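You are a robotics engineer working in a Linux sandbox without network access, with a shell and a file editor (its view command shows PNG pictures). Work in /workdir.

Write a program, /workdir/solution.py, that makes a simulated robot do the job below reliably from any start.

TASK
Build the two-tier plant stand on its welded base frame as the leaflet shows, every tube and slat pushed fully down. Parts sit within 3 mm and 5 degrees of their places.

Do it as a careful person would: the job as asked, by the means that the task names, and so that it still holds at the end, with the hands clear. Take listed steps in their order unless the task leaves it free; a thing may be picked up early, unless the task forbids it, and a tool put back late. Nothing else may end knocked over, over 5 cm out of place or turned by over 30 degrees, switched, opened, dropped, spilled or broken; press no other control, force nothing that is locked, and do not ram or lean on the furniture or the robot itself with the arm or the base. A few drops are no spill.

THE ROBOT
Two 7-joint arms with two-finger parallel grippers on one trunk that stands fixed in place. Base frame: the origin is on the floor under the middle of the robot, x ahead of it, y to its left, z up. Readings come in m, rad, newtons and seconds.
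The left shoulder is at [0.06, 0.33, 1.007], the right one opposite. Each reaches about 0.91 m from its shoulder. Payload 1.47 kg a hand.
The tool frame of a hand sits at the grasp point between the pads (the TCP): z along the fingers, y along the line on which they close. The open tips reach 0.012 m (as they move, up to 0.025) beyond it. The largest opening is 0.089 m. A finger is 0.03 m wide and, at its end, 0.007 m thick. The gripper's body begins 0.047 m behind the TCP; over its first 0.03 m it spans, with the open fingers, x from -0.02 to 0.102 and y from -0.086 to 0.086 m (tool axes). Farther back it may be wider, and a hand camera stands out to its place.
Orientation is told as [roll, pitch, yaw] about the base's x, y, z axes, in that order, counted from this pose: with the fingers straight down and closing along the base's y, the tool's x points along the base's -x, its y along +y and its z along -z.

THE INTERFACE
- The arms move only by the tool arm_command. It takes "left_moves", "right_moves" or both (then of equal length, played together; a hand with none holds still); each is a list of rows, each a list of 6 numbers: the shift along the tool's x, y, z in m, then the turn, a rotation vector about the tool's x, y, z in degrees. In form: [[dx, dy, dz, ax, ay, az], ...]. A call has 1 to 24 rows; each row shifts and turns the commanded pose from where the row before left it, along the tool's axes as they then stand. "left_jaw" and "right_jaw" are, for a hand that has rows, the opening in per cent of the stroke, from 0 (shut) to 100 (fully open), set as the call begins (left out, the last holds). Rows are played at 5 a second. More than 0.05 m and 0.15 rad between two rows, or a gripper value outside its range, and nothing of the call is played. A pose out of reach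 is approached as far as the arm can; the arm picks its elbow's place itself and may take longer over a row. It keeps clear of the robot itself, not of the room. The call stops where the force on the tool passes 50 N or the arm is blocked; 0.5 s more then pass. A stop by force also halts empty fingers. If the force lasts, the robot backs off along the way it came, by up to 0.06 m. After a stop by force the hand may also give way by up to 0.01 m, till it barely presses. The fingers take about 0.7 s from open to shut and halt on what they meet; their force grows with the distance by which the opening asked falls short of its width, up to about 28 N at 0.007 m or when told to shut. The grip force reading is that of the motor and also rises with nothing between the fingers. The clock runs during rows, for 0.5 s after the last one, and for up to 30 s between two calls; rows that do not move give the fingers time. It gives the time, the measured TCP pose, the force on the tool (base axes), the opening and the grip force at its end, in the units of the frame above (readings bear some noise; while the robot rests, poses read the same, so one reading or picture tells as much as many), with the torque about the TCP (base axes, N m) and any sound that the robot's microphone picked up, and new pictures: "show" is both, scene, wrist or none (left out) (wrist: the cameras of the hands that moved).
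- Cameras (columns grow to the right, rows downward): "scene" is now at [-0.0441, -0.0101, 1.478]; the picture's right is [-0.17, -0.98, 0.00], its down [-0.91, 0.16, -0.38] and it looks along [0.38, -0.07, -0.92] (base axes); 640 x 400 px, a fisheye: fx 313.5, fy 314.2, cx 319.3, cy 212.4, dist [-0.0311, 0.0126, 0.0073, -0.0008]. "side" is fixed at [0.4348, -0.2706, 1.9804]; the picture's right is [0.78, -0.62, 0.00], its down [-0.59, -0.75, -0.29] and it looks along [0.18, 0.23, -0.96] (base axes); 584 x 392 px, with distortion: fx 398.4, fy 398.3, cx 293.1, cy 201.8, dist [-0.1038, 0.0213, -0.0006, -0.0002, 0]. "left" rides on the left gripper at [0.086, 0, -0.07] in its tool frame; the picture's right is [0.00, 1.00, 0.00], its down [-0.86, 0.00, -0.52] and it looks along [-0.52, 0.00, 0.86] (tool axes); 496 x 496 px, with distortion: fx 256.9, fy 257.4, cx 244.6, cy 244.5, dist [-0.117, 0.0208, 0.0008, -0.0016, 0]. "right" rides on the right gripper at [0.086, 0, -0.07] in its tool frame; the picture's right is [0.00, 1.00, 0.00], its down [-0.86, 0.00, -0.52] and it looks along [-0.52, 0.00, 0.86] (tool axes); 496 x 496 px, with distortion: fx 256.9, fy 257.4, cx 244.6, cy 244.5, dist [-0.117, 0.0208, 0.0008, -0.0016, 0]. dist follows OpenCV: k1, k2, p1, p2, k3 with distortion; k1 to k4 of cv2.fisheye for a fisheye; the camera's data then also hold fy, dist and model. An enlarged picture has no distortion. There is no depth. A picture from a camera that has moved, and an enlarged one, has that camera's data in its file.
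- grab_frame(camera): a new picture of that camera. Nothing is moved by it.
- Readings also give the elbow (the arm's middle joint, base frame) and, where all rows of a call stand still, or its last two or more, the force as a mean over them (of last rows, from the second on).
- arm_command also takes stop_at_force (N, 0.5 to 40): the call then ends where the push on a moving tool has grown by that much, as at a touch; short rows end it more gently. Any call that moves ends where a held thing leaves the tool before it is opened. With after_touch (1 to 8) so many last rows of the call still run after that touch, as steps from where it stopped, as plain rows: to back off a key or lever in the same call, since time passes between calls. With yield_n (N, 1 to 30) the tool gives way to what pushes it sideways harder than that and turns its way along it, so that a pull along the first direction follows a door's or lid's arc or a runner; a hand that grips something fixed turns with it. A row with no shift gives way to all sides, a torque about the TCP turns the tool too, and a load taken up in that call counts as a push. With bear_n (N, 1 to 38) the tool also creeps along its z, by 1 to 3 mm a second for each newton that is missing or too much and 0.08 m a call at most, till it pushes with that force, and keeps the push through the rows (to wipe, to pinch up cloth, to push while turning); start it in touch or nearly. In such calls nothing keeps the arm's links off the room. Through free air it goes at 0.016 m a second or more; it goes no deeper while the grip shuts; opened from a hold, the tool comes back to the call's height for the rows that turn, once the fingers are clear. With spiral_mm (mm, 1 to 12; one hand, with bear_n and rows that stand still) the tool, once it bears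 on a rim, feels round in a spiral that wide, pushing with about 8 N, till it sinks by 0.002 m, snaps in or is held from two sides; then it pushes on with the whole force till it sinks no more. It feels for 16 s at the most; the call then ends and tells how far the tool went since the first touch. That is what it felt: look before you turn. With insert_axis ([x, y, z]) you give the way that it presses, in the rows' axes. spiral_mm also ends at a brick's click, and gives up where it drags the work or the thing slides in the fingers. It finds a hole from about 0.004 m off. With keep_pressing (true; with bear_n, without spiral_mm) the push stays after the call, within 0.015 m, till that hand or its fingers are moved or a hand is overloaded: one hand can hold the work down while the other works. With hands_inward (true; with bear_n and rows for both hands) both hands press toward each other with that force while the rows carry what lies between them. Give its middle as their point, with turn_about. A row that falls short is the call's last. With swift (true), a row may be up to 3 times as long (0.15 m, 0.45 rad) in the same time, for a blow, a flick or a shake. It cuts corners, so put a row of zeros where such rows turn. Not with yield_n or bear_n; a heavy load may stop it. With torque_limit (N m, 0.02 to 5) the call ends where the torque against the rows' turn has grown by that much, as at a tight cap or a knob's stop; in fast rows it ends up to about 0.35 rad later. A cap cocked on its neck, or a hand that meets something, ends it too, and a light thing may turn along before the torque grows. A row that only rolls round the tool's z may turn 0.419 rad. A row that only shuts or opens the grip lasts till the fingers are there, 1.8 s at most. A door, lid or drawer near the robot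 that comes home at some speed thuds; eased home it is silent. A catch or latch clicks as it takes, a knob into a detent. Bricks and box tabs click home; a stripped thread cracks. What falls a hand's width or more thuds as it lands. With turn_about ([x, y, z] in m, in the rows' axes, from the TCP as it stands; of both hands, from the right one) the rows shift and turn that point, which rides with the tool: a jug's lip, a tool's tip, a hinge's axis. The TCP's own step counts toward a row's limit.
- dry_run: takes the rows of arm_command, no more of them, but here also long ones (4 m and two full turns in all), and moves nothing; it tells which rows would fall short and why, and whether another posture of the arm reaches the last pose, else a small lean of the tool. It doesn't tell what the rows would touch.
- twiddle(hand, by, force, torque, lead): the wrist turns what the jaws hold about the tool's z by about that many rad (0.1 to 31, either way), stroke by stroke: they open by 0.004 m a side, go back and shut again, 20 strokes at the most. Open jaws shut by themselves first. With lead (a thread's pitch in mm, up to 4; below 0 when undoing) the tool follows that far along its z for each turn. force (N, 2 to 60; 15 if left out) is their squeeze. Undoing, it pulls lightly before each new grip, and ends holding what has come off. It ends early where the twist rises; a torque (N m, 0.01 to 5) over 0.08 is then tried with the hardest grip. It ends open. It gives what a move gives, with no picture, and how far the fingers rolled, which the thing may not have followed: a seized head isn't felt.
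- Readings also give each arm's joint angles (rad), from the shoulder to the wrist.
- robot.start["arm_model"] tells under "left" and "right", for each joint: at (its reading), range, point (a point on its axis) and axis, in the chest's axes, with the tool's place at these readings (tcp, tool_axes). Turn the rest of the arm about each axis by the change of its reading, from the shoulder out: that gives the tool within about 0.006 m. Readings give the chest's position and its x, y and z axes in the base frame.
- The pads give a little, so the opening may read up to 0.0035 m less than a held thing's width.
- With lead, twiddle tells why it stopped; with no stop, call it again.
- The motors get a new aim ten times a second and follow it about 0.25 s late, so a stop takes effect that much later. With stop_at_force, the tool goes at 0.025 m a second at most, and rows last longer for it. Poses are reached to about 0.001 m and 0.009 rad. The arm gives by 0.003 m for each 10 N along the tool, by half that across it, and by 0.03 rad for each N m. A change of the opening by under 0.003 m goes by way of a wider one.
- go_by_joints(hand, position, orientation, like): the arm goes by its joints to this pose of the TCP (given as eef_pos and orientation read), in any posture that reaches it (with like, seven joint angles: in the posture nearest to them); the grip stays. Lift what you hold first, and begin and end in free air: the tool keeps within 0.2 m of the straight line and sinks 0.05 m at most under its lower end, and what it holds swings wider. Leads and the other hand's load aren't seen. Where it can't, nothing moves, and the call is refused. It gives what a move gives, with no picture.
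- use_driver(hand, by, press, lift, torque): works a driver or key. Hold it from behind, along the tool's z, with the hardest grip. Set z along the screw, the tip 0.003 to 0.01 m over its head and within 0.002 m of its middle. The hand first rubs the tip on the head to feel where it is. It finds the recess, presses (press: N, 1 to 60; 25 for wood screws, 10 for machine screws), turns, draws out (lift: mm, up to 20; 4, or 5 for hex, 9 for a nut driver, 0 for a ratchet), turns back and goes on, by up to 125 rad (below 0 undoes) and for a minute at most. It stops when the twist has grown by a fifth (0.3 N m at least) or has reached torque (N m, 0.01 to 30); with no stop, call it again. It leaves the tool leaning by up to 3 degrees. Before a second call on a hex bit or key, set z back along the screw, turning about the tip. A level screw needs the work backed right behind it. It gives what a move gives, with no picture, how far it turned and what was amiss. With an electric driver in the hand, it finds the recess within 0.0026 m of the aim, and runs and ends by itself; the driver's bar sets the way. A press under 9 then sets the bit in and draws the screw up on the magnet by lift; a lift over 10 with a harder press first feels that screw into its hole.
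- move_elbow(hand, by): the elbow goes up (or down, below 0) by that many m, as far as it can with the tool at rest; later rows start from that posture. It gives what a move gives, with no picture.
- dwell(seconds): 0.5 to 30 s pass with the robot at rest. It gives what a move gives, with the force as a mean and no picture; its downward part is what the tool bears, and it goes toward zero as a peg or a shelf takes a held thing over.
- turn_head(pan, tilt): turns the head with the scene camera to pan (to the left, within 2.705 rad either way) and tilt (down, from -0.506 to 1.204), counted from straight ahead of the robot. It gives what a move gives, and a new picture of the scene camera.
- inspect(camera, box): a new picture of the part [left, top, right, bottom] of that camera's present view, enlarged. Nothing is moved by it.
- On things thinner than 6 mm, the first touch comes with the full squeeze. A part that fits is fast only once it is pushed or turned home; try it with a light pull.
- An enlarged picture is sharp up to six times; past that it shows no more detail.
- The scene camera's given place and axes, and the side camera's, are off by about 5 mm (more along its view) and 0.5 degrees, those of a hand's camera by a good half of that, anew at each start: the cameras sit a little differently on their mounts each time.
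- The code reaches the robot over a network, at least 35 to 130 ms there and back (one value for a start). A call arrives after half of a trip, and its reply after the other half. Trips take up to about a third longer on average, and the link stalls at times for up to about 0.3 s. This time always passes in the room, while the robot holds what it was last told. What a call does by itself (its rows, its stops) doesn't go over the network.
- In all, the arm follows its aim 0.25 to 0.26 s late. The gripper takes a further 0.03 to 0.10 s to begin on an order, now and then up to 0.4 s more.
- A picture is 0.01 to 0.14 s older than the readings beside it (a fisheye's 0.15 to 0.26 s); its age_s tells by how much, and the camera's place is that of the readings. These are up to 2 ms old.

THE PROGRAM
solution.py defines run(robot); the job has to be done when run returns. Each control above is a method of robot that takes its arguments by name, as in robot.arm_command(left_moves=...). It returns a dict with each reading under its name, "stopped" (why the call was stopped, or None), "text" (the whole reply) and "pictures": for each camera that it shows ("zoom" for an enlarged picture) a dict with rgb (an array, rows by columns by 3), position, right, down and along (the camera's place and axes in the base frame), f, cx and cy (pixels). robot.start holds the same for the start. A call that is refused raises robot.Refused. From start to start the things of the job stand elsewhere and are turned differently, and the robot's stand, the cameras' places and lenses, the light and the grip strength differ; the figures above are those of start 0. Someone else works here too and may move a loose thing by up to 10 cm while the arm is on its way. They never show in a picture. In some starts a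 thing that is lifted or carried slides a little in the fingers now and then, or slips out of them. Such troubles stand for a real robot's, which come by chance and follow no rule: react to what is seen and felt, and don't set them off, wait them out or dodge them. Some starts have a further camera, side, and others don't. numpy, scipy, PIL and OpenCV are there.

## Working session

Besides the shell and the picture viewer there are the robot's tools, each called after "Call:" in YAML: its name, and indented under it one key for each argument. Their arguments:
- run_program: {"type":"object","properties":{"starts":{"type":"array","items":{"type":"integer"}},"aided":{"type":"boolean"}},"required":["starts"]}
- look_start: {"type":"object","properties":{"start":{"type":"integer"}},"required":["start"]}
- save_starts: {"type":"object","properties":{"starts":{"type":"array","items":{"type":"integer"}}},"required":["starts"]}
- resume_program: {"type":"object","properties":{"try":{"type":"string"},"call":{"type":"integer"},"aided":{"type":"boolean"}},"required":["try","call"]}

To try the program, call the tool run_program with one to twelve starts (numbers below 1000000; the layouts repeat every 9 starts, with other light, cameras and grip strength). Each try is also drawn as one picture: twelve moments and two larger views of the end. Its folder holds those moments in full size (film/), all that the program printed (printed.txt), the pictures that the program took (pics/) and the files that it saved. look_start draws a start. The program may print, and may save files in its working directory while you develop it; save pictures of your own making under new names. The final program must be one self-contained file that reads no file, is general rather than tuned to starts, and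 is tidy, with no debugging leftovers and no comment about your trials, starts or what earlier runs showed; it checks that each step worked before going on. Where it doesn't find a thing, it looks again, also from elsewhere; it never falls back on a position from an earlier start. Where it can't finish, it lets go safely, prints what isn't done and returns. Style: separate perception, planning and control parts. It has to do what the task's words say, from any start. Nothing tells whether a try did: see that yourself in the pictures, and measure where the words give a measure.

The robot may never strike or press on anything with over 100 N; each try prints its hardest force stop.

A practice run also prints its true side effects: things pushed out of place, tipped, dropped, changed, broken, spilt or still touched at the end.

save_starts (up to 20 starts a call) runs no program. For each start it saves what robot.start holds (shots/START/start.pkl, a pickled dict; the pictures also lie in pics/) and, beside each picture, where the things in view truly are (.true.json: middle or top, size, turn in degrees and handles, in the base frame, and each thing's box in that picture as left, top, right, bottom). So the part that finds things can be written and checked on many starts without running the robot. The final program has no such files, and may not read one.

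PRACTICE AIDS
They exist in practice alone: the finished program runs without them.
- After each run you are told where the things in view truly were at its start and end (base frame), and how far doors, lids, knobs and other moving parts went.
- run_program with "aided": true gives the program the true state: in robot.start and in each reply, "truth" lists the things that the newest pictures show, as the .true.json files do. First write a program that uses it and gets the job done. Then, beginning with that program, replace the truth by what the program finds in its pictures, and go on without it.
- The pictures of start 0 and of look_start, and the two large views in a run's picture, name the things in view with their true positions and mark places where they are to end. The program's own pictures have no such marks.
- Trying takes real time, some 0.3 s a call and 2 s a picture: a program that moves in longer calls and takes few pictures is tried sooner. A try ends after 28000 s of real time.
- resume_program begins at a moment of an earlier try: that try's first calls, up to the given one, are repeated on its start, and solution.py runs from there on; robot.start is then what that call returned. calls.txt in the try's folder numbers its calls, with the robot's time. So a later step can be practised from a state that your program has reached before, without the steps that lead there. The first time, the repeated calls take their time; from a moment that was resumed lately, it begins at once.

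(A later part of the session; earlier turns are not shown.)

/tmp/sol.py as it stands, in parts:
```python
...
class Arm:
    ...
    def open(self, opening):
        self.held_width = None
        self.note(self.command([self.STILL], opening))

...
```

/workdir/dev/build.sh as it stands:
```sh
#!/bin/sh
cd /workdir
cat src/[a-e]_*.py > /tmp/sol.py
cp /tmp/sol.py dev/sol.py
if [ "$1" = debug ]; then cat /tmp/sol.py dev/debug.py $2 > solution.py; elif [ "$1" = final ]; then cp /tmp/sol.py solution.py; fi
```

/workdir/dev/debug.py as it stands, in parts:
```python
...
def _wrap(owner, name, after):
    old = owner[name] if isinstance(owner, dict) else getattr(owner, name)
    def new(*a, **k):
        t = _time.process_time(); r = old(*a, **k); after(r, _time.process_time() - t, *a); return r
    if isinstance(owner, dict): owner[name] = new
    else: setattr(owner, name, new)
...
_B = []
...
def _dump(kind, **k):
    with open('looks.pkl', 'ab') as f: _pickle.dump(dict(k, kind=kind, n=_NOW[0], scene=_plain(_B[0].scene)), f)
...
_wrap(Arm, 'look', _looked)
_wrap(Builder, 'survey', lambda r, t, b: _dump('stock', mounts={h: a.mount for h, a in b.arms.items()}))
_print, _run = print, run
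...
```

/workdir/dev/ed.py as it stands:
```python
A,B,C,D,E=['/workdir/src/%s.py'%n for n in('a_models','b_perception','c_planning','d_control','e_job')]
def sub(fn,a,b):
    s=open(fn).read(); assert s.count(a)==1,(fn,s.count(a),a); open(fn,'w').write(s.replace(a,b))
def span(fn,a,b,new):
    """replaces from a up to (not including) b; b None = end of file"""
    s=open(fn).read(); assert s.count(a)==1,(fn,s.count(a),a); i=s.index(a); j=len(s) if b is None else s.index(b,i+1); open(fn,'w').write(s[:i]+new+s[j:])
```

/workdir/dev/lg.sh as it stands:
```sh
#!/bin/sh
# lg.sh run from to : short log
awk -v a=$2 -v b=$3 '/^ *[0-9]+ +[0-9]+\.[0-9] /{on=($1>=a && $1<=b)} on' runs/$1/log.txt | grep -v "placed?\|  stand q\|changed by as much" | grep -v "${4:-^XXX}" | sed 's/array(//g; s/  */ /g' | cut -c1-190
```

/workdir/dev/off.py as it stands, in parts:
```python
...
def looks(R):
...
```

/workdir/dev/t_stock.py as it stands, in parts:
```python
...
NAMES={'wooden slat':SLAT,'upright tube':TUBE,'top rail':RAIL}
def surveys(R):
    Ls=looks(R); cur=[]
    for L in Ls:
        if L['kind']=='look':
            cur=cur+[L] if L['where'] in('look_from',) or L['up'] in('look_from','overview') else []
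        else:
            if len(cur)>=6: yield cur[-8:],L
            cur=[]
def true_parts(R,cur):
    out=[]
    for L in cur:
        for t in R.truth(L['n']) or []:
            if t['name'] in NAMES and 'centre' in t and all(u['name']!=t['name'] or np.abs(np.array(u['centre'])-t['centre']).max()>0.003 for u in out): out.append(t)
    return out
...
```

```bash
cd /workdir && python3 dev/drops.py '012_*' | cut -c1-200; grep -h "MOVE\|DROP\|setback\|REFUSED\|route" runs/012_start18/log.txt | sed 's/array(//g; s/  */ /g; s/np.float64//g' | awk '$1>270' | cut -c1-200 | head -60
```

```text
012_start15 143 0.24 upright tube [0.611, -0.176, 0.869] 'upright 2' => [([0.596, -0.127, 0.78], -138.0, 62)]
012_start15 263 0.82 top rail [0.677, -0.146, 0.937] 'top rail 2' => [([0.7, -0.154, 0.75], -87.0, 85)]
012_start15 440 -0.1 wooden slat [0.825, 0.482, 0.783] 'top slat 4' => [([0.824, 0.488, 0.747], 21.0, 0)]
012_start16 55 REAL wooden slat [0.735, 0.152, 0.782] 'lower slat 1' => [([0.757, 0.149, 0.747], -17.0, 0)]
012_start16 150 -0.1 wooden slat [0.773, 0.328, 0.782] 'lower slat 3' => []
012_start16 207 0.50 upright tube [0.649, -0.03, 0.871] 'upright 1' => [([0.653, 0.038, 0.789], -159.0, 90)]
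012_start17 72 REAL wooden slat [0.777, 0.255, 0.748] 'lower slat 2' => []
012_start17 105 REAL wooden slat [0.776, 0.253, 0.782] 'lower slat 2' => [([0.774, 0.279, 0.747], -2.0, 0)]
012_start17 234 0.75 upright tube [0.731, -0.117, 0.88] 'upright 2' => [([0.732, -0.118, 0.8], -150.0, 0)]
012_start17 359 0.13 top rail [0.737, -0.234, 0.848] 'top rail 2' => [([0.746, -0.203, 0.765], 83.0, 123)]
012_start18 76 0.74 wooden slat [0.683, 0.07, 0.81] 'lower slat 2' => [([0.672, 0.071, 0.785], -73.0, 5)]
012_start18 195 -0.1 upright tube [0.569, -0.268, 0.844] 'upright 3' => []
012_start18 296 0.50 top rail [0.724, -0.238, 0.931] 'top rail 2' => [([0.74, -0.262, 0.772], -99.0, 90)]
012_start18 635 REAL wooden slat [0.729, -0.338, 0.748] array([680.  => [([0.723, -0.35, 0.747], -5.0, 0)]
012_start19 98 REAL wooden slat [0.766, 0.244, 0.81] 'lower slat 2' => [([0.728, 0.165, 0.755], -23.0, 90)]
012_start19 172 0.22 wooden slat [0.674, 0.2, 0.81] 'lower slat 2' => [([0.676, 0.211, 0.747], -15.0, 0)]
012_start19 302 -0.0 upright tube [0.57, -0.245, 0.843] 'upright 3' => []
012_start19 481 0.88 top rail [0.677, -0.116, 0.938] 'top rail 2' => [([0.692, -0.137, 0.75], -74.0, 90)]
012_start20 75 -0.0 wooden slat [0.753, 0.245, 0.782] 'lower slat 2' => []
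012_start20 156 0.85 upright tube [0.739, 0.075, 0.872] 'upright 1' => [([0.741, 0.077, 0.824], -14.0, 0)]
012_start20 278 0.03 top rail [0.731, -0.211, 0.827] 'top rail 1' => []
012_start21 237 0.62 upright tube [0.613, -0.138, 0.872] 'upright 4' => [([0.618, -0.114, 0.781], -88.0, 69)]
012_start21 320 0.98 top rail [0.66, -0.087, 0.938] 'top rail 2' => [([0.665, -0.089, 0.912], -91.0, 0)]
012_start21 378 0.74 wooden slat [0.733, 0.138, 0.947] 'top slat 1' => [([0.86, 0.147, 0.747], -70.0, 0)]
012_start22 75 -0.0 wooden slat [0.692, 0.307, 0.783] 'lower slat 2' => []
012_start22 198 0.16 upright tube [0.615, -0.181, 0.859] 'upright 3' => [([0.682, -0.202, 0.758], -98.0, 90)]
012_start22 326 0.05 top rail [0.771, -0.25, 0.828] 'top rail 2' => [([0.765, -0.245, 0.776], -92.0, 13)]
 271 492.2 route [([732, -203, 946], False), ([653, 101, 958], False), ([653, 101, 958], False)] 0.8s
 281 509.8 MOVE ('right', 'top rail', [ 737.4, -265.2, 782.2]), (1, 30, 0), 0.036, '->', 'top rail 2', (0, 30, 0), (0.0)) 0.2s
 292 526.3 route [([733, -267, 947], False), ([654, -100, 959], False), ([654, -100, 959], False)] 0.6s
 296 532.3 DROP top rail at 0.50 [ 706.4 -209.6 949.8]
 296 532.3 PRINT setback: test drop
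 317 568.0 MOVE ('right', 'top rail', [ 739.5, -267.9, 772.4]), (-3, 10, 0), 0.036, '->', 'top rail 2', (-170, 90, 90), (0.5)) 0.4s
 327 595.8 route [([738, -268, 1014], False), ([659, -111, 1014], True), ([659, -111, 944], False)] 0.7s
 329 598.6 REFUSED go_by_joints it found no way there; nothing moved
 333 602.6 PRINT setback: the right hand fell short of its goal
 356 649.3 MOVE ('right', 'top rail', [ 726. , -255.2, 772.2]), (-13, 10, 0), 0.036, '->', 'top rail 2', (-170, 90, 90), (0.5)) 0.3s
 366 679.4 route [([723, -255, 1017], False), ([661, -111, 1017], True), ([661, -111, 945], False)] 0.7s
 368 682.4 REFUSED go_by_joints it found no way there; nothing moved
 372 686.4 PRINT setback: the right hand fell short of its goal
 395 732.2 MOVE ('right', 'top rail', [ 712.1, -237.8, 767.8]), (-27, 4, -1), 0.036, '->', 'top rail 2', (-170, 90, 90), (0.5)) 0.3s
 406 771.1 route [([712, -238, 1017], False), ([660, -111, 1017], True), ([660, -111, 944], False)] 0.6s
 408 773.9 REFUSED go_by_joints it found no way there; nothing moved
 411 776.9 PRINT setback: the right hand fell short of its goal
 434 821.7 MOVE ('right', 'top rail', [ 704.7, -226.2, 768.2]), (-34, 6, 4), 0.036, '->', 'top rail 2', (-170, 90, 90), (0.5)) 0.3s
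 444 861.6 route [([702, -224, 1014], False), ([660, -111, 1014], True), ([660, -111, 944], False)] 0.9s
 446 864.9 REFUSED go_by_joints it found no way there; nothing moved
 448 866.8 PRINT setback: the right hand fell short of its goal
 471 911.4 MOVE ('right', 'top rail', [ 697.6, -218.3, 768.3]), (141, 7, -1), 0.036, '->', 'top rail 2', (0, 90, -90), (0.75)) 0.2s
 482 950.3 route [([700, -220, 999], False), ([657, -108, 999], True), ([657, -108, 945], False)] 0.7s
 484 953.1 REFUSED go_by_joints it found no way there; nothing moved
 486 955.2 PRINT setback: the right hand fell short of its goal
 509 1001.1 MOVE ('right', 'top rail', [ 695.1, -212.5, 768.6]), (-40, 8, 7), 0.036, '->', 'top rail 2', (-170, 90, 90), (0.5)) 0.3s
 520 1036.3 route [([694, -212, 1013], False), ([660, -111, 1013], True), ([660, -111, 945], False)] 0.6s
 522 1039.3 REFUSED go_by_joints it found no way there; nothing moved
 524 1041.4 PRINT setback: the right hand fell short of its goal
 547 1088.1 MOVE ('right', 'top rail', [ 688.3, -207.8, 769. ]), (134, 10, -8), 0.036, '->', 'top rail 2', (0, 90, -90), (1.05)) 0.3s
 558 1125.8 route [([692, -209, 949], False), ([657, -118, 949], True), ([657, -118, 945], False)] 0.6s
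 560 1128.2 REFUSED go_by_joints it found no way there; nothing moved
 562 1130.6 PRINT setback: the right hand fell short of its goal
 585 1173.2 MOVE ('right', 'top rail', [ 684.9, -203.3, 769.7]), (132, 10, -8), 0.036, '->', 'top rail 2', (0, 90, -90), (1.05)) 0.3s
 596 1209.5 route [([689, -205, 963], False), ([659, -118, 963], True), ([659, -118, 945], False)] 0.6s
 598 1211.9 REFUSED go_by_joints it found no way there; nothing moved
 600 1213.7 PRINT setback: the right hand fell short of its goal
 624 1258.6 MOVE ('right', 'slat', [ 728.5, -337.4, 747.4]), (-3, 55, 0), 0.046, '->', [680. , 240. , 747.7]), (0, 55, 0), (1.59)) 3.5s
 635 1298.0 PRINT setback: the part slipped out of the right hand
 656 1331.2 MOVE ('right', 'slat', [ 722.9, -349.9, 746.8]), (-5, 55, 0), 0.046, '->', [680. , 240. , 747.7]), (0, 55, 0), (1.59)) 3.4s
 666 1358.8 route [([694, -347, 960], False), ([650, 241, 960], False), ([650, 241, 794], False)] 0.7s
 673 1373.9 PRINT setback: the slat was put down, to be taken anew
 694 1410.2 MOVE ('DRAG', 'right', 'top rail', [ 689.6, -195.1, 764.7]), (30, 15, 0), [20., 0., 0.])) 12.6s
 701 1454.6 PRINT setback: the top rail couldn't be gripped where it lay, and was drawn aside
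 720 1487.5 MOVE ('DRAG', 'right', 'top rail', [ 690. , -195.1, 763.9]), (30, 15, 0), [20., 0., 0.])) 14.6s
 727 1526.6 PRINT setback: the top rail couldn't be gripped where it lay, and was drawn aside
 746 1557.9 MOVE ('DRAG', 'right', 'top rail', [ 689.8, -195.5, 764. ]), (30, 15, 0), [20., 0., 0.])) 14.2s
 753 1593.0 PRINT setback: the top rail couldn't be gripped where it lay, and was drawn aside
 772 1625.9 MOVE ('DRAG', 'right', 'top rail', [ 689.9, -195.1, 764.2]), (30, 15, 0), [20., 0., 0.])) 16.6s
 779 1669.5 PRINT setback: the top rail couldn't be gripped where it lay, and was drawn aside
 798 1700.4 MOVE ('DRAG', 'right', 'top rail', [ 689.7, -195.8, 763.9]), (30, 15, 0), [20., 0., 0.])) 14.6s
 805 1739.6 PRINT setback: the top rail couldn't be gripped where it lay, and was drawn aside
 824 1772.8 MOVE ('DRAG', 'right', 'top rail', [ 689.6, -195.9, 763.6]), (30, 15, 0), [20., 0., 0.])) 14.8s
 831 1805.8 PRINT setback: the top rail couldn't be gripped where it lay, and was drawn aside
 851 1838.3 MOVE ('DRAG', 'right', 'top rail', [ 689.5, -196.1, 762.9]), (30, 15, 0), [20., 0., 0.])) 14.5s
 858 1874.9 PRINT setback: the top rail couldn't be gripped where it lay, and was drawn aside
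 878 1908.5 MOVE ('DRAG', 'right', 'top rail', [ 688.8, -196.6, 763.4]), (30, 15, 0), [20., 0., 0.])) 15.8s
 885 1943.2 PRINT setback: the top rail couldn't be gripped where it lay, and was drawn aside
 904 1978.6 MOVE ('DRAG', 'right', 'top rail', [ 688.8, -196.5, 763.8]), (30, 15, 0), [20., 0., 0.])) 14.6s
 911 2014.7 PRINT setback: the top rail couldn't be gripped where it lay, and was drawn aside
```

```bash
cd /workdir && grep -h "MOVE\|DROP\|REFUSED\|route" runs/012_start19/log.txt | sed 's/array(//g; s/  */ /g; s/np.float64//g' | awk '$1>380' | cut -c1-200 | head -40; dev/lg.sh 012_start16 270 345 | cut -c1-170 | head -50
```

```text
 387 707.5 route [([576, -88, 904], False), ([655, 40, 904], False), ([614, 234, 904], False), ([614, 234, 866], False)] 0.7s
 416 758.0 MOVE ('left', 'upright', [585.5, 205.9, 751.2]), (48, 30, 0), 0.036, '->', 'upright 4', (-91, 60, 0), (1.05)) 0.2s
 426 785.2 route [([614, 236, 930], False), ([730, 200, 930], False), ([608, -105, 930], False), ([608, -105, 917], False)] 0.6s
 440 809.0 MOVE ('right', 'top rail', [ 739.5, -193.6, 782.3]), (4, 30, 0), 0.036, '->', 'top rail 1', (-1, 30, 0), (0.0)) 0.9s
 453 828.6 route [([732, -195, 946], False), ([653, 119, 958], False), ([653, 119, 958], False)] 0.5s
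 465 847.2 MOVE ('right', 'top rail', [ 743.7, -257.2, 782.3]), (4, 30, 0), 0.036, '->', 'top rail 2', (-1, 30, 0), (0.0)) 0.2s
 477 864.5 route [([739, -259, 946], False), ([653, -82, 958], False), ([653, -82, 958], False)] 0.5s
 481 871.2 DROP top rail at 0.88 [656.6 -88. 958.7]
 502 904.1 MOVE ('right', 'top rail', [ 692.7, -142.6, 750.5]), (-176, 10, 0), 0.036, '->', 'top rail 2', (-11, 90, -90), (2.3)) 0.4s
 513 934.0 route [([648, -146, 1008], False), ([701, -104, 1008], True), ([701, -104, 947], False)] 0.6s
 515 937.5 REFUSED go_by_joints it found no way there; nothing moved
 541 985.2 MOVE ('DRAG', 'right', 'top rail', [ 872.9, -138. , 750.4]), (30, 60, 0), [-10., 0., 0.])) 6.1s
 567 1049.3 MOVE ('DRAG', 'right', 'top rail', [ 864.9, -138.9, 750.4]), (30, 45, 0), [-10., 20., 0.])) 6.0s
 594 1107.3 MOVE ('DRAG', 'right', 'top rail', [ 858.4, -120.3, 750.4]), (60, 60, 0), [ 0., 70., 0.])) 6.1s
 620 1176.4 MOVE ('DRAG', 'right', 'top rail', [859.7, -57.7, 750.2]), (60, 60, 0), [-10., 10., 0.])) 3.7s
 648 1237.9 MOVE ('DRAG', 'left', 'top rail', [852.2, -48.5, 750.2]), (0, 60, 0), [-10., 10., 0.])) 4.1s
 673 1293.4 MOVE ('DRAG', 'right', 'top rail', [849.5, -46.1, 750.5]), (0, 30, 0), [-10., 10., 0.])) 4.6s
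 699 1350.5 MOVE ('DRAG', 'left', 'top rail', [842. , -36.7, 750.6]), (-30, 30, 0), [-10., 0., 0.])) 4.2s
 726 1406.3 MOVE ('DRAG', 'left', 'top rail', [839.1, -37.5, 750.3]), (-30, 30, 0), [-10., 0., 0.])) 4.3s
 752 1464.5 MOVE ('DRAG', 'left', 'top rail', [839.1, -38.2, 750.2]), (-30, 30, 0), [-20., 10., 0.])) 4.0s
 778 1522.3 MOVE ('DRAG', 'left', 'top rail', [839.1, -38.1, 750.3]), (-30, 30, 0), [-20., 10., 0.])) 3.4s
 805 1580.1 MOVE ('DRAG', 'left', 'top rail', [838.9, -38.6, 750.6]), (-30, 30, 0), [-10., 0., 0.])) 5.1s
 832 1642.5 MOVE ('DRAG', 'left', 'top rail', [838.9, -39. , 750.3]), (-30, 30, 0), [-10., 0., 0.])) 4.6s
 859 1699.8 MOVE ('DRAG', 'left', 'top rail', [839.1, -39. , 750.2]), (-30, 30, 0), [-10., 0., 0.])) 6.4s
 885 1762.5 MOVE ('DRAG', 'left', 'top rail', [839.1, -39.9, 750.3]), (-30, 30, 0), [-10., 0., 0.])) 5.3s
 911 1828.2 MOVE ('DRAG', 'left', 'top rail', [839. , -40.3, 750.5]), (-30, 30, 0), [-10., 0., 0.])) 6.5s
 938 1892.1 MOVE ('DRAG', 'left', 'top rail', [839.1, -41.6, 750.5]), (-30, 30, 0), [-10., 0., 0.])) 4.5s
 965 1949.4 MOVE ('DRAG', 'left', 'top rail', [839.2, -42.3, 750.3]), (-30, 30, 0), [-10., 0., 0.])) 5.8s
 991 2010.6 MOVE ('DRAG', 'left', 'top rail', [839. , -42. , 750.4]), (-30, 30, 0), [-10., 0., 0.])) 5.7s
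 272 549.1 inhand upright [ 0.1 -0.3 -0.3 -0.2 -0.2 -0.1] q0.39 m0.16 [0.2 0.4 0.3]
 273 551.4 route [([592, -184, 907], False), ([758, 142, 915], False), ([758, 142, 915], False)] 0.4s
 278 559.0 inhand upright [-0.4 -0.1 0.2 0. 0.2 0. ] q0.91 m0.00 [0.2 0.5 0.1]
 281 565.3 seat True [ 0.9 -0.9 -0.9 -0.1 0.1 -0.1]
 285 569.6 PRINT upright 1 is in place
 285 569.6 MOVE ('right', 'upright', [ 544.3, -246.6, 808. ]), (86, 30, 0), 0.036, '->', 'upright 2', (89, 30, 0), np.float64(0.0)) 0.1s
 296 585.5 inhand upright [-0. -0.1 0.1 0.1 0.2 -0.1] q0.53 m0.11 [0.2 0.4 0.3]
 297 587.6 route [([544, -255, 907], False), ([630, -120, 911], False), ([733, -126, 914], False), ([733, -126, 914], False)] 0.5s
 302 594.3 inhand upright [-0.2 0. 0.1 0.3 -0.3 0. ] q0.92 m0.00 [0.2 0.5 0.1]
 305 600.5 seat True [ 0.3 -0.6 -0.6 0. -0. 0.2]
 309 605.0 PRINT upright 2 is in place
 309 605.0 MOVE ('right', 'upright', [ 596.2, -249.9, 807.7]), (87, 30, 0), 0.036, '->', 'upright 3', (89, 30, 0), np.float64(0.0)) 0.1s
 318 618.5 inhand upright [ 0. -0.4 0.7 -0.6 0.9 -0.3] q0.67 m0.08 [0.3 0.6 0.3]
 319 620.7 route [([596, -260, 909], False), ([655, 0, 914], False), ([607, 150, 916], False), ([607, 150, 916], False)] 0.5s
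 325 629.3 inhand upright [-0.7 0.2 1.1 0.6 -1. 0.2] q0.88 m0.03 [0.2 0.5 0.1]
 329 636.9 seat True [ 0.1 0.3 0. 0.2 -0.6 -0.3]
 333 641.3 PRINT upright 3 is in place
 333 641.3 MOVE None 0.0s
 333 641.3 PRINT setback: no part is to be had for upright 4
```

```bash
cd /workdir && for s in 15 17 21 22; do echo == $s; grep -h "MOVE\|DROP\|REFUSED\|route\|swing\|seat \|out of reach" runs/012_start$s/log.txt | sed 's/array(//g; s/  */ /g; s/np.float64//g' | awk '/DROP top/{on=1} on' | cut -c1-200 | head -9; done; echo == 18; dev/lg.sh 012_start18 317 333 | cut -c1-200; echo == 19;  dev/lg.sh 012_start19 502 522 | grep -v "^ [a-z]" | cut -c1-220
```

```text
== 15
 263 453.3 DROP top rail at 0.82 [ 662.3 -117.8 956.4]
 283 483.6 MOVE ('DRAG', 'right', 'top rail', [ 699.8, -159. , 751. ]), (90, 30, 0), [-80., 10., 0.])) 10.8s
 310 555.8 MOVE ('right', 'top rail', [ 622.8, -149.4, 750.3]), (3, 55, 0), 0.036, '->', 'top rail 2', (55, 90, 90), (2.42)) 0.3s
 312 570.7 swing right True [ 1. 0.1 -0.3 2.4 1.2 -0.5 -0.7] [ 0.5 0.5 0.1 2.5 0.6 -0.8 -0.1]
 321 583.0 route [([570, -154, 944], False), ([606, -77, 945], False), ([606, -77, 945], False)] 0.6s
 328 612.6 seat True [-3.8 -6.2 1.4 0.5 -0.4 -0.7]
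 332 618.0 MOVE ('right', 'slat', [ 763.6, -344.7, 747.1]), (3, 38, 0), 0.046, '->', 'top slat 1', (89, 38, 0), (0.5)) 0.2s
 359 662.4 MOVE ('left', 'slat', [776.4, 373.2, 747.7]), (7, 38, 0), 0.046, '->', 'top slat 1', (-90, 38, 0), (0.5)) 0.2s
 369 707.8 route [([772, 372, 961], False), ([727, 9, 973], False), ([727, 9, 973], False)] 0.7s
== 17
 359 654.7 DROP top rail at 0.13 [ 730.5 -233.9 898.4]
 379 689.8 MOVE ('DRAG', 'right', 'top rail', [ 746.1, -198.4, 763.1]), (30, 15, 0), [ 10., -10., 0.])) 11.3s
 405 763.2 MOVE ('right', 'top rail', [ 752.7, -201.6, 761.2]), (5, 34, 16), 0.036, '->', 'top rail 2', (-30, 90, -90), (2.5)) 0.2s
 415 800.6 route [([748, -193, 947], False), ([650, -109, 947], False), ([650, -109, 945], False)] 0.5s
 422 823.6 seat True [ 2.5 4.2 -0.1 1.7 0.6 -0.7]
 426 828.2 MOVE ('left', 'slat', [763.9, 475.8, 746.7]), (-3, 38, 0), 0.046, '->', 'top slat 1', (-90, 38, 0), (0.5)) 0.2s
 437 846.3 route [([759, 476, 963], False), ([727, 30, 975], False), ([727, 30, 975], False)] 0.6s
 445 860.7 seat True [ 0.2 -3. 0. -0.3 -0.2 0.3]
 449 865.3 MOVE ('right', 'slat', [ 773.4, -446.6, 748.6]), (31, 30, 0), 0.046, '->', 'top slat 2', (90, 30, 0), (0.3)) 0.2s
== 21
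 320 562.8 DROP top rail at 0.98 [650.6 -81. 959.2]
 340 595.6 MOVE ('right', 'top rail', [665.8, -88.6, 918.7]), (0, 30, 1), 0.036, '->', 'top rail 2', (-1, 30, 0), (0.0)) 0.1s
 351 631.8 route [([660, -88, 966], False), ([651, -80, 958], False), ([651, -80, 958], False)] 0.4s
 357 640.9 seat True [ 1. -0.2 -0.8 -0.1 -0.5 -0. ]
 361 645.3 MOVE ('left', 'slat', [748.9, 376.2, 748.4]), (0, 38, 0), 0.046, '->', 'top slat 1', (-91, 38, 0), (0.5)) 0.2s
 374 663.3 route [([743, 377, 963], False), ([727, 25, 975], False), ([727, 25, 975], False)] 0.7s
 378 670.9 DROP slat at 0.74 [730.6 122.3 972.5]
 400 704.5 MOVE ('DRAG', 'left', 'slat', [860.5, 146.8, 748.4]), (-60, 60, 0), [-30., 0., 0.])) 5.7s
 428 771.2 MOVE ('left', 'slat', [833.7, 147.1, 747.8]), (-66, 45, 0), 0.046, '->', 'top slat 1', (-91, 45, 0), (0.68)) 0.2s
== 22
 326 584.6 DROP top rail at 0.05 [ 764.3 -249.8 870.8]
 346 615.8 MOVE ('right', 'top rail', [ 765.2, -243. , 782.4]), (-2, 30, 0), 0.036, '->', 'top rail 2', (0, 30, 0), (0.0)) 0.1s
 356 638.5 route [([760, -242, 946], False), ([653, -87, 958], False), ([653, -87, 958], False)] 0.6s
 362 650.0 seat True [ 0.9 -0.2 -1.3 0.2 -0.7 0.1]
 366 654.4 MOVE ('right', 'slat', [ 683.6, -343.2, 747.3]), (2, 38, 0), 0.046, '->', 'top slat 1', (90, 38, 0), (0.5)) 0.2s
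 377 670.3 route [([678, -344, 963], False), ([727, 4, 975], False), ([727, 4, 975], False)] 0.7s
 384 685.0 seat True [ 0.6 0.4 0.5 0.2 0.1 -0.3]
 388 689.6 MOVE ('right', 'slat', [ 643.9, -432.2, 747.6]), (-3, 30, 0), 0.046, '->', 'top slat 2', (90, 30, 0), (0.3)) 0.2s
 398 706.2 route [([640, -432, 967], False), ([682, 8, 976], False), ([682, 8, 976], False)] 0.7s
== 18
 317 568.0 ident top rail True [ 644.4 -119.8 752.2 0. 0. 2.1] -> [ 657.5 -111.3 750. 90. 2.1 2.2] q0.46
 317 568.0 ident top rail True [ 739. -272.5 752.2 0. 0. 172.9] -> [ 739.5 -267.9 772.4 -3.1 -125.9 125.8] q0.78
 317 568.0 STOCK True 10.1s frame [658. 0.2 740.2 0. 0. -0. ] holder [ 691. -235. 0.6] seated 8 
 slat [731.9 390.7 747.3] x[10. 0. 0.] z[-0. 0. 10.]
 slat [ 728.5 -337.7 747.1] x[10. -0. 0.] z[-0. -0. 10.]
 slat [ 738.1 -426.1 747.5] x[-10. 1. 0.] z[ 0. -0. 10.]
 slat [855.2 455.6 747.9] x[-10. 1. -0.] z[-0. -0. 10.]
 top rail [ 739.5 -267.9 772.4] x[-10. 0. 0.] z[ -0. -10. -0.]
 317 568.0 MOVE ('right', 'top rail', [ 739.5, -267.9, 772.4]), (-3, 10, 0), 0.036, '->', 'top rail 2', (-170, 90, 90), np.float64(0.5)) 0.4s
 326 593.5 inhand top rail [ 0.3 0.7 1.1 -0. -0.3 0.1] q0.80 m0.07 [0.2 0.6 0.4]
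 327 595.8 route [([738, -268, 1014], False), ([659, -111, 1014], True), ([659, -111, 944], False)] 0.7s
 329 598.6 REFUSED go_by_joints it found no way there; nothing moved
 329 598.6 swing right False [ 0.1 0.6 -0. 1.1 -0. 1.3 0.2] [-0.4 1. 0.6 1.3 1. 1.5 2.6]
 330 600.0 reply arm_command {} ['right hand out of reach, approached as far as the arm can: row 3 (row 3: the arm is stretched; short by 0.005 m and 0.087 rad)'] [0.6, -0.3, 0.7] [0.2, 1.2,
 331 600.9 reply arm_command {} ['right hand out of reach, approached as far as the arm can: row 1 (row 1: the arm is stretched; short by 0.005 m and 0.087 rad)'] [-0.1, 0.2, 0.2] [0.3, 0.2,
 332 601.7 reply arm_command {} ['right hand out of reach, approached as far as the arm can: row 1 (row 1: the arm is stretched; short by 0.007 m and 0.105 rad)'] [0.3, -0.7, -1.1] [0.7, 0.2
 333 602.6 reply arm_command {} ['right hand out of reach, approached as far as the arm can: row 1 (row 1: the arm is stretched; short by 0.006 m and 0.105 rad)'] [0.0, 0.5, 0.0] [0.0, -1.0,
 333 602.6 PRINT setback: the right hand fell short of its goal
== 19
 502 904.1 STOCK True 9.9s frame [658.9 17.9 740.3 0. 0. -0.6] holder [ 695.6 -231.8 3.6] seated 8 
 502 904.1 MOVE ('right', 'top rail', [ 692.7, -142.6, 750.5]), (-176, 10, 0), 0.036, '->', 'top rail 2', (-11, 90, -90), np.float64(2.3)) 0.4s
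 512 931.7 inhand top rail [-0.2 1.5 0.5 -0.1 -0. -0.1] q0.67 m0.00 [0.5 0.7 0.4]
 513 934.0 route [([648, -146, 1008], False), ([701, -104, 1008], True), ([701, -104, 947], False)] 0.6s
 515 937.5 REFUSED go_by_joints it found no way there; nothing moved
 515 937.5 swing right False [ 0.1 0.8 0.5 0.7 -0.3 1.8 -2.8] [-0.6 0.9 0.8 1.6 1.2 1. -0.7]
 517 945.1 reply arm_command {} ['right hand out of reach, approached as far as the arm can: row 4 (row 4: joint 5, 7 at its end (1 is at the shoulder); short by 0.002 m and 0.105 rad)'] [0.
 518 945.9 reply arm_command {} ['right hand out of reach, approached as far as the arm can: row 1 (row 1: joint 5, 7 at its end (1 is at the shoulder); short by 0.021 m and 0.035 rad)'] [0.
 518 945.9 PRINT setback: the right hand fell short of its goal
 519 946.9 reply arm_command {'stop_at_force': 5} ['right hand out of reach, approached as far as the arm can: row 2 (row 2: joint 5, 7 at its end (1 is at the shoulder); short by 0.006 m an
 520 947.9 reply arm_command {'stop_at_force': 5} ['right hand out of reach, approached as far as the arm can: row 2 (row 2: joint 5, 7 at its end (1 is at the shoulder); short by 0.006 m an
 521 949.0 reply arm_command {'stop_at_force': 5} ['right hand out of reach, approached as far as the arm can: row 2 (row 2: joint 5, 7 at its end (1 is at the shoulder); short by 0.007 m an
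```

```bash
cd /workdir && export OMP_NUM_THREADS=1 OPENBLAS_NUM_THREADS=1 && cat dev/t_miss.py | head -40; grep -n "STOCK" runs/012_start16/log.txt | cut -c1-60
```

```text
"""Why a part was missed: candidates tried, and the best fit near its true place. usage: RUN:n ..."""
import sys; sys.path.insert(0,'/workdir/dev')
from t_stock import *
def near_truth(t,views,sc):
    sh=NAMES[t['name']]; best=None; c=t['centre']; tilt=t.get('tilt',0)
    if sh is TUBE: G=[shift(*c)@turn(Z,y)@turn(Y,tilt-90)@turn(X,r) for y in range(0,360,15) for r in ((0,30,60) if tilt<80 else (0,))]
    else: G=[shift(*c)@turn(Z,t['yaw']+(90 if sh is RAIL else 0))@turn(ax,s*tilt)@shift(z=0.006*(sh is RAIL)) for ax in (X,Y) for s in (1,-1)]
    if sh is TUBE:
        ps=[(fit(Body(sh,g),views[::2],sc.bodies(),ADRIFT/2,g),g) for g in G[::(3 if tilt<80 else 1)]]; g0=max(ps,key=lambda p:p[0].support)[0].pose
        G=[g0@turn(X,r) for r in range(0,90,15)]
    fs=[fit(Body(sh,g),views,sc.bodies(),ADRIFT/2,g) for g in G]
    return max(fs,key=lambda f:f.quality)
if __name__=='__main__':
  for a in sys.argv[1:]:
    name,n=a.split(':'); R=Run(name); cur,S=[s for s in surveys(R) if s[1]['n']==int(n)][0]
    sc=scene_from(cur[-1]['scene']); views=[look_view(R,L) for L in cur]; log=[]
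    bm,idf=sol.best_match,sol.identify
    def b2(*a): r=bm(*a); log.append([a[0].name,r[0],r[1]]); return r
    def i2(sh,p,lv,*a): r=idf(sh,p,lv,*a); log[-1]+= [lv,r,can_lie(Body(sh,r.pose),sc)]; return r
    sol.best_match,sol.identify=b2,i2; take_stock(views,sc); sol.best_match,sol.identify=bm,idf
    print('==',a)
    for l in log:
        if len(l)>3: print('  ',l[0],'L' if l[3] else 'F',(l[1][:3,3]*1000).round(),(l[1][:3,0]*10).round(),'s%.2f'%l[2],'->',(l[4].pose[:3,3]*1000).round(),'q%.2f m%.2f n%d'%l[4][1:4],l[5])
    for m in compare(R,cur,sc):
        if 'MISSED' in m:
            t=[t for t in true_parts(R,cur) if str(t['centre']) in m][0]; f=near_truth(t,views,sc); B=Body(NAMES[t['name']],f.pose)
            print(m,'| near truth',(f.pose[:3,3]*1000).round(),(f.pose[:3,0]*10).round(),'q%.2f m%.2f n%d'%f[1:4],can_lie(B,sc))
            ims=[]
            for v in views:
                c=(v.project(f.pose[:3,3])*2).astype(int)
                im=np.pad(draw(v,[B],sc.bodies(),2),((900,900),(900,900),(0,0))); c=np.clip(c,-500,1500)+900; ims.append(im[c[1]-170:c[1]+170,c[0]-190:c[0]+190])
            cv2.imwrite('/tmp/miss_%s_%s.png'%(name,n),np.vstack([np.hstack(ims[i:i+4]) for i in (0,4)])[...,::-1])
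3:  30   53.1 STOCK True 17.9s frame [755.   -0.3 740.3   0.
27:  70  132.7 STOCK True 7.0s frame [654.7  15.1 740.3   0.
45:  95  176.5 STOCK True 2.9s frame [655.2  13.5 740.3   0.
87: 171  294.5 STOCK True 7.2s frame [655.3  14.  740.3   0.
126: 228  395.4 STOCK True 25.0s frame [655.3  14.  740.3   
148: 245  446.9 STOCK True 35.5s frame [655.4  13.9 740.3   
170: 262  504.4 STOCK True 30.6s frame [655.1  14.  740.3   
227: 355  674.4 STOCK True 37.6s frame [655.5  13.7 740.3   
249: 374  732.4 STOCK True 26.0s frame [655.1  13.7 740.3   
271: 391  786.7 STOCK True 27.5s frame [655.4  13.7 740.3   
295: 409  843.3 STOCK True 29.1s frame [655.2  13.7 740.3   
317: 427  902.6 STOCK True 29.0s frame [655.3  13.7 740.3   
339: 444  957.6 STOCK True 22.7s frame [655.4  13.7 740.3   
363: 464 1011.6 STOCK True 27.0s frame [655.2  13.6 740.3   
385: 482 1066.0 STOCK True 27.5s frame [655.4  13.9 740.3   
407: 499 1121.2 STOCK True 24.5s frame [655.3  13.7 740.3   
```

```bash
cd /workdir && export OMP_NUM_THREADS=1 OPENBLAS_NUM_THREADS=1 && python3 - <<'EOF'
import sys; sys.path.insert(0,'dev')
from ed import *
sub('/workdir/dev/debug.py',"_wrap(Builder, 'survey', lambda r, t, b: _dump('stock', mounts={h: a.mount for h, a in b.arms.items()}))","_wrap(_G, 'take_stock', lambda r, t, *a: _dump('stock', mounts={h: a.mount for h, a in _B[0].arms.items()}))")
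span('/workdir/dev/t_stock.py','def surveys(R):','def true_parts','''def surveys(R):
    import re
    Ls=[L for L in looks(R) if L['kind']=='look' and (L['where']=='look_from' or L['up'] in('look_from','overview'))]; last=0
    for n in [int(l.split()[0]) for l in open(R.dir+'/log.txt') if ' STOCK ' in l]:
        cur=[L for L in Ls if last<L['n']<=n]; last=n
        if len(cur)>=6: yield cur[-8:],dict(n=n)
''')
EOF
dev/build.sh; python3 dev/t_miss.py 012_start16:228 012_start16:355
```

```text
== 012_start16:228
   upright L [ 633. -107.  752.] [-10.   1.   0.] s0.54 -> [ 633. -106.  750.] q0.05 m0.89 n10 True
   upright L [750.  59. 752.] [ 1. 10.  0.] s0.56 -> [742.  51. 749.] q0.47 m0.48 n106 False
   upright L [745. -65. 752.] [ 1. 10.  0.] s0.46 -> [738. -39. 750.] q0.42 m0.49 n101 False
   upright F [651.  33. 804.] [ 0. 10.  1.] s1.00 -> [649.  37. 809.] q0.43 m0.52 n175 False
   upright F [720. 540. 808.] [-2.  6. -8.] s0.73 -> [723. 544. 820.] q0.80 m0.03 n76 False
   upright F [842. 545. 802.] [-2.  6. -8.] s0.73 -> [841. 550. 811.] q0.77 m0.04 n76 False
   upright F [882. 549. 797.] [-3.  6. -7.] s0.74 -> [883. 549. 812.] q0.77 m0.04 n76 False
   upright F [832. 504. 852.] [-2.  6. -8.] s0.65 -> [831. 509. 863.] q0.71 m0.07 n76 False
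MISSED upright [0.653, 0.038, 0.789] -159.0 90 | near truth [651.  38. 789.] [ -0. -10.  -0.] q0.58 m0.38 n216 False
== 012_start16:355
   upright L [ 663. -107.  752.] [-10.   1.   0.] s0.65 -> [664. -93. 750.] q0.00 m0.37 n12 False
   upright L [750.  63. 752.] [ 1. 10.  0.] s0.51 -> [742.  48. 749.] q0.60 m0.20 n57 False
   upright L [661. 130. 752.] [-10.   1.   0.] s0.36 -> [668. 119. 750.] q0.20 m0.49 n9 False
   upright F [652.  32. 800.] [ 0. 10.  0.] s1.00 -> [647.  38. 805.] q0.25 m0.47 n151 False
   upright F [652.  28. 826.] [-1. 10. -1.] s0.89 -> [646.  27. 805.] q0.21 m0.49 n135 False
   upright F [609.   4. 836.] [3. 6. 7.] s0.60 -> [606.   2. 843.] q0.21 m0.69 n75 False
   upright F [654.  38. 781.] [ 0. 10.  0.] s0.69 -> [652.  37. 787.] q0.54 m0.42 n148 False
   upright F [677.  32. 781.] [ 1. 10. -0.] s0.70 -> [675.  42. 778.] q0.22 m0.38 n51 False
MISSED upright [0.653, 0.038, 0.789] 157.0 90 | near truth [648.  45. 810.] [ 0. 10.  1.] q0.27 m0.52 n127 False
```

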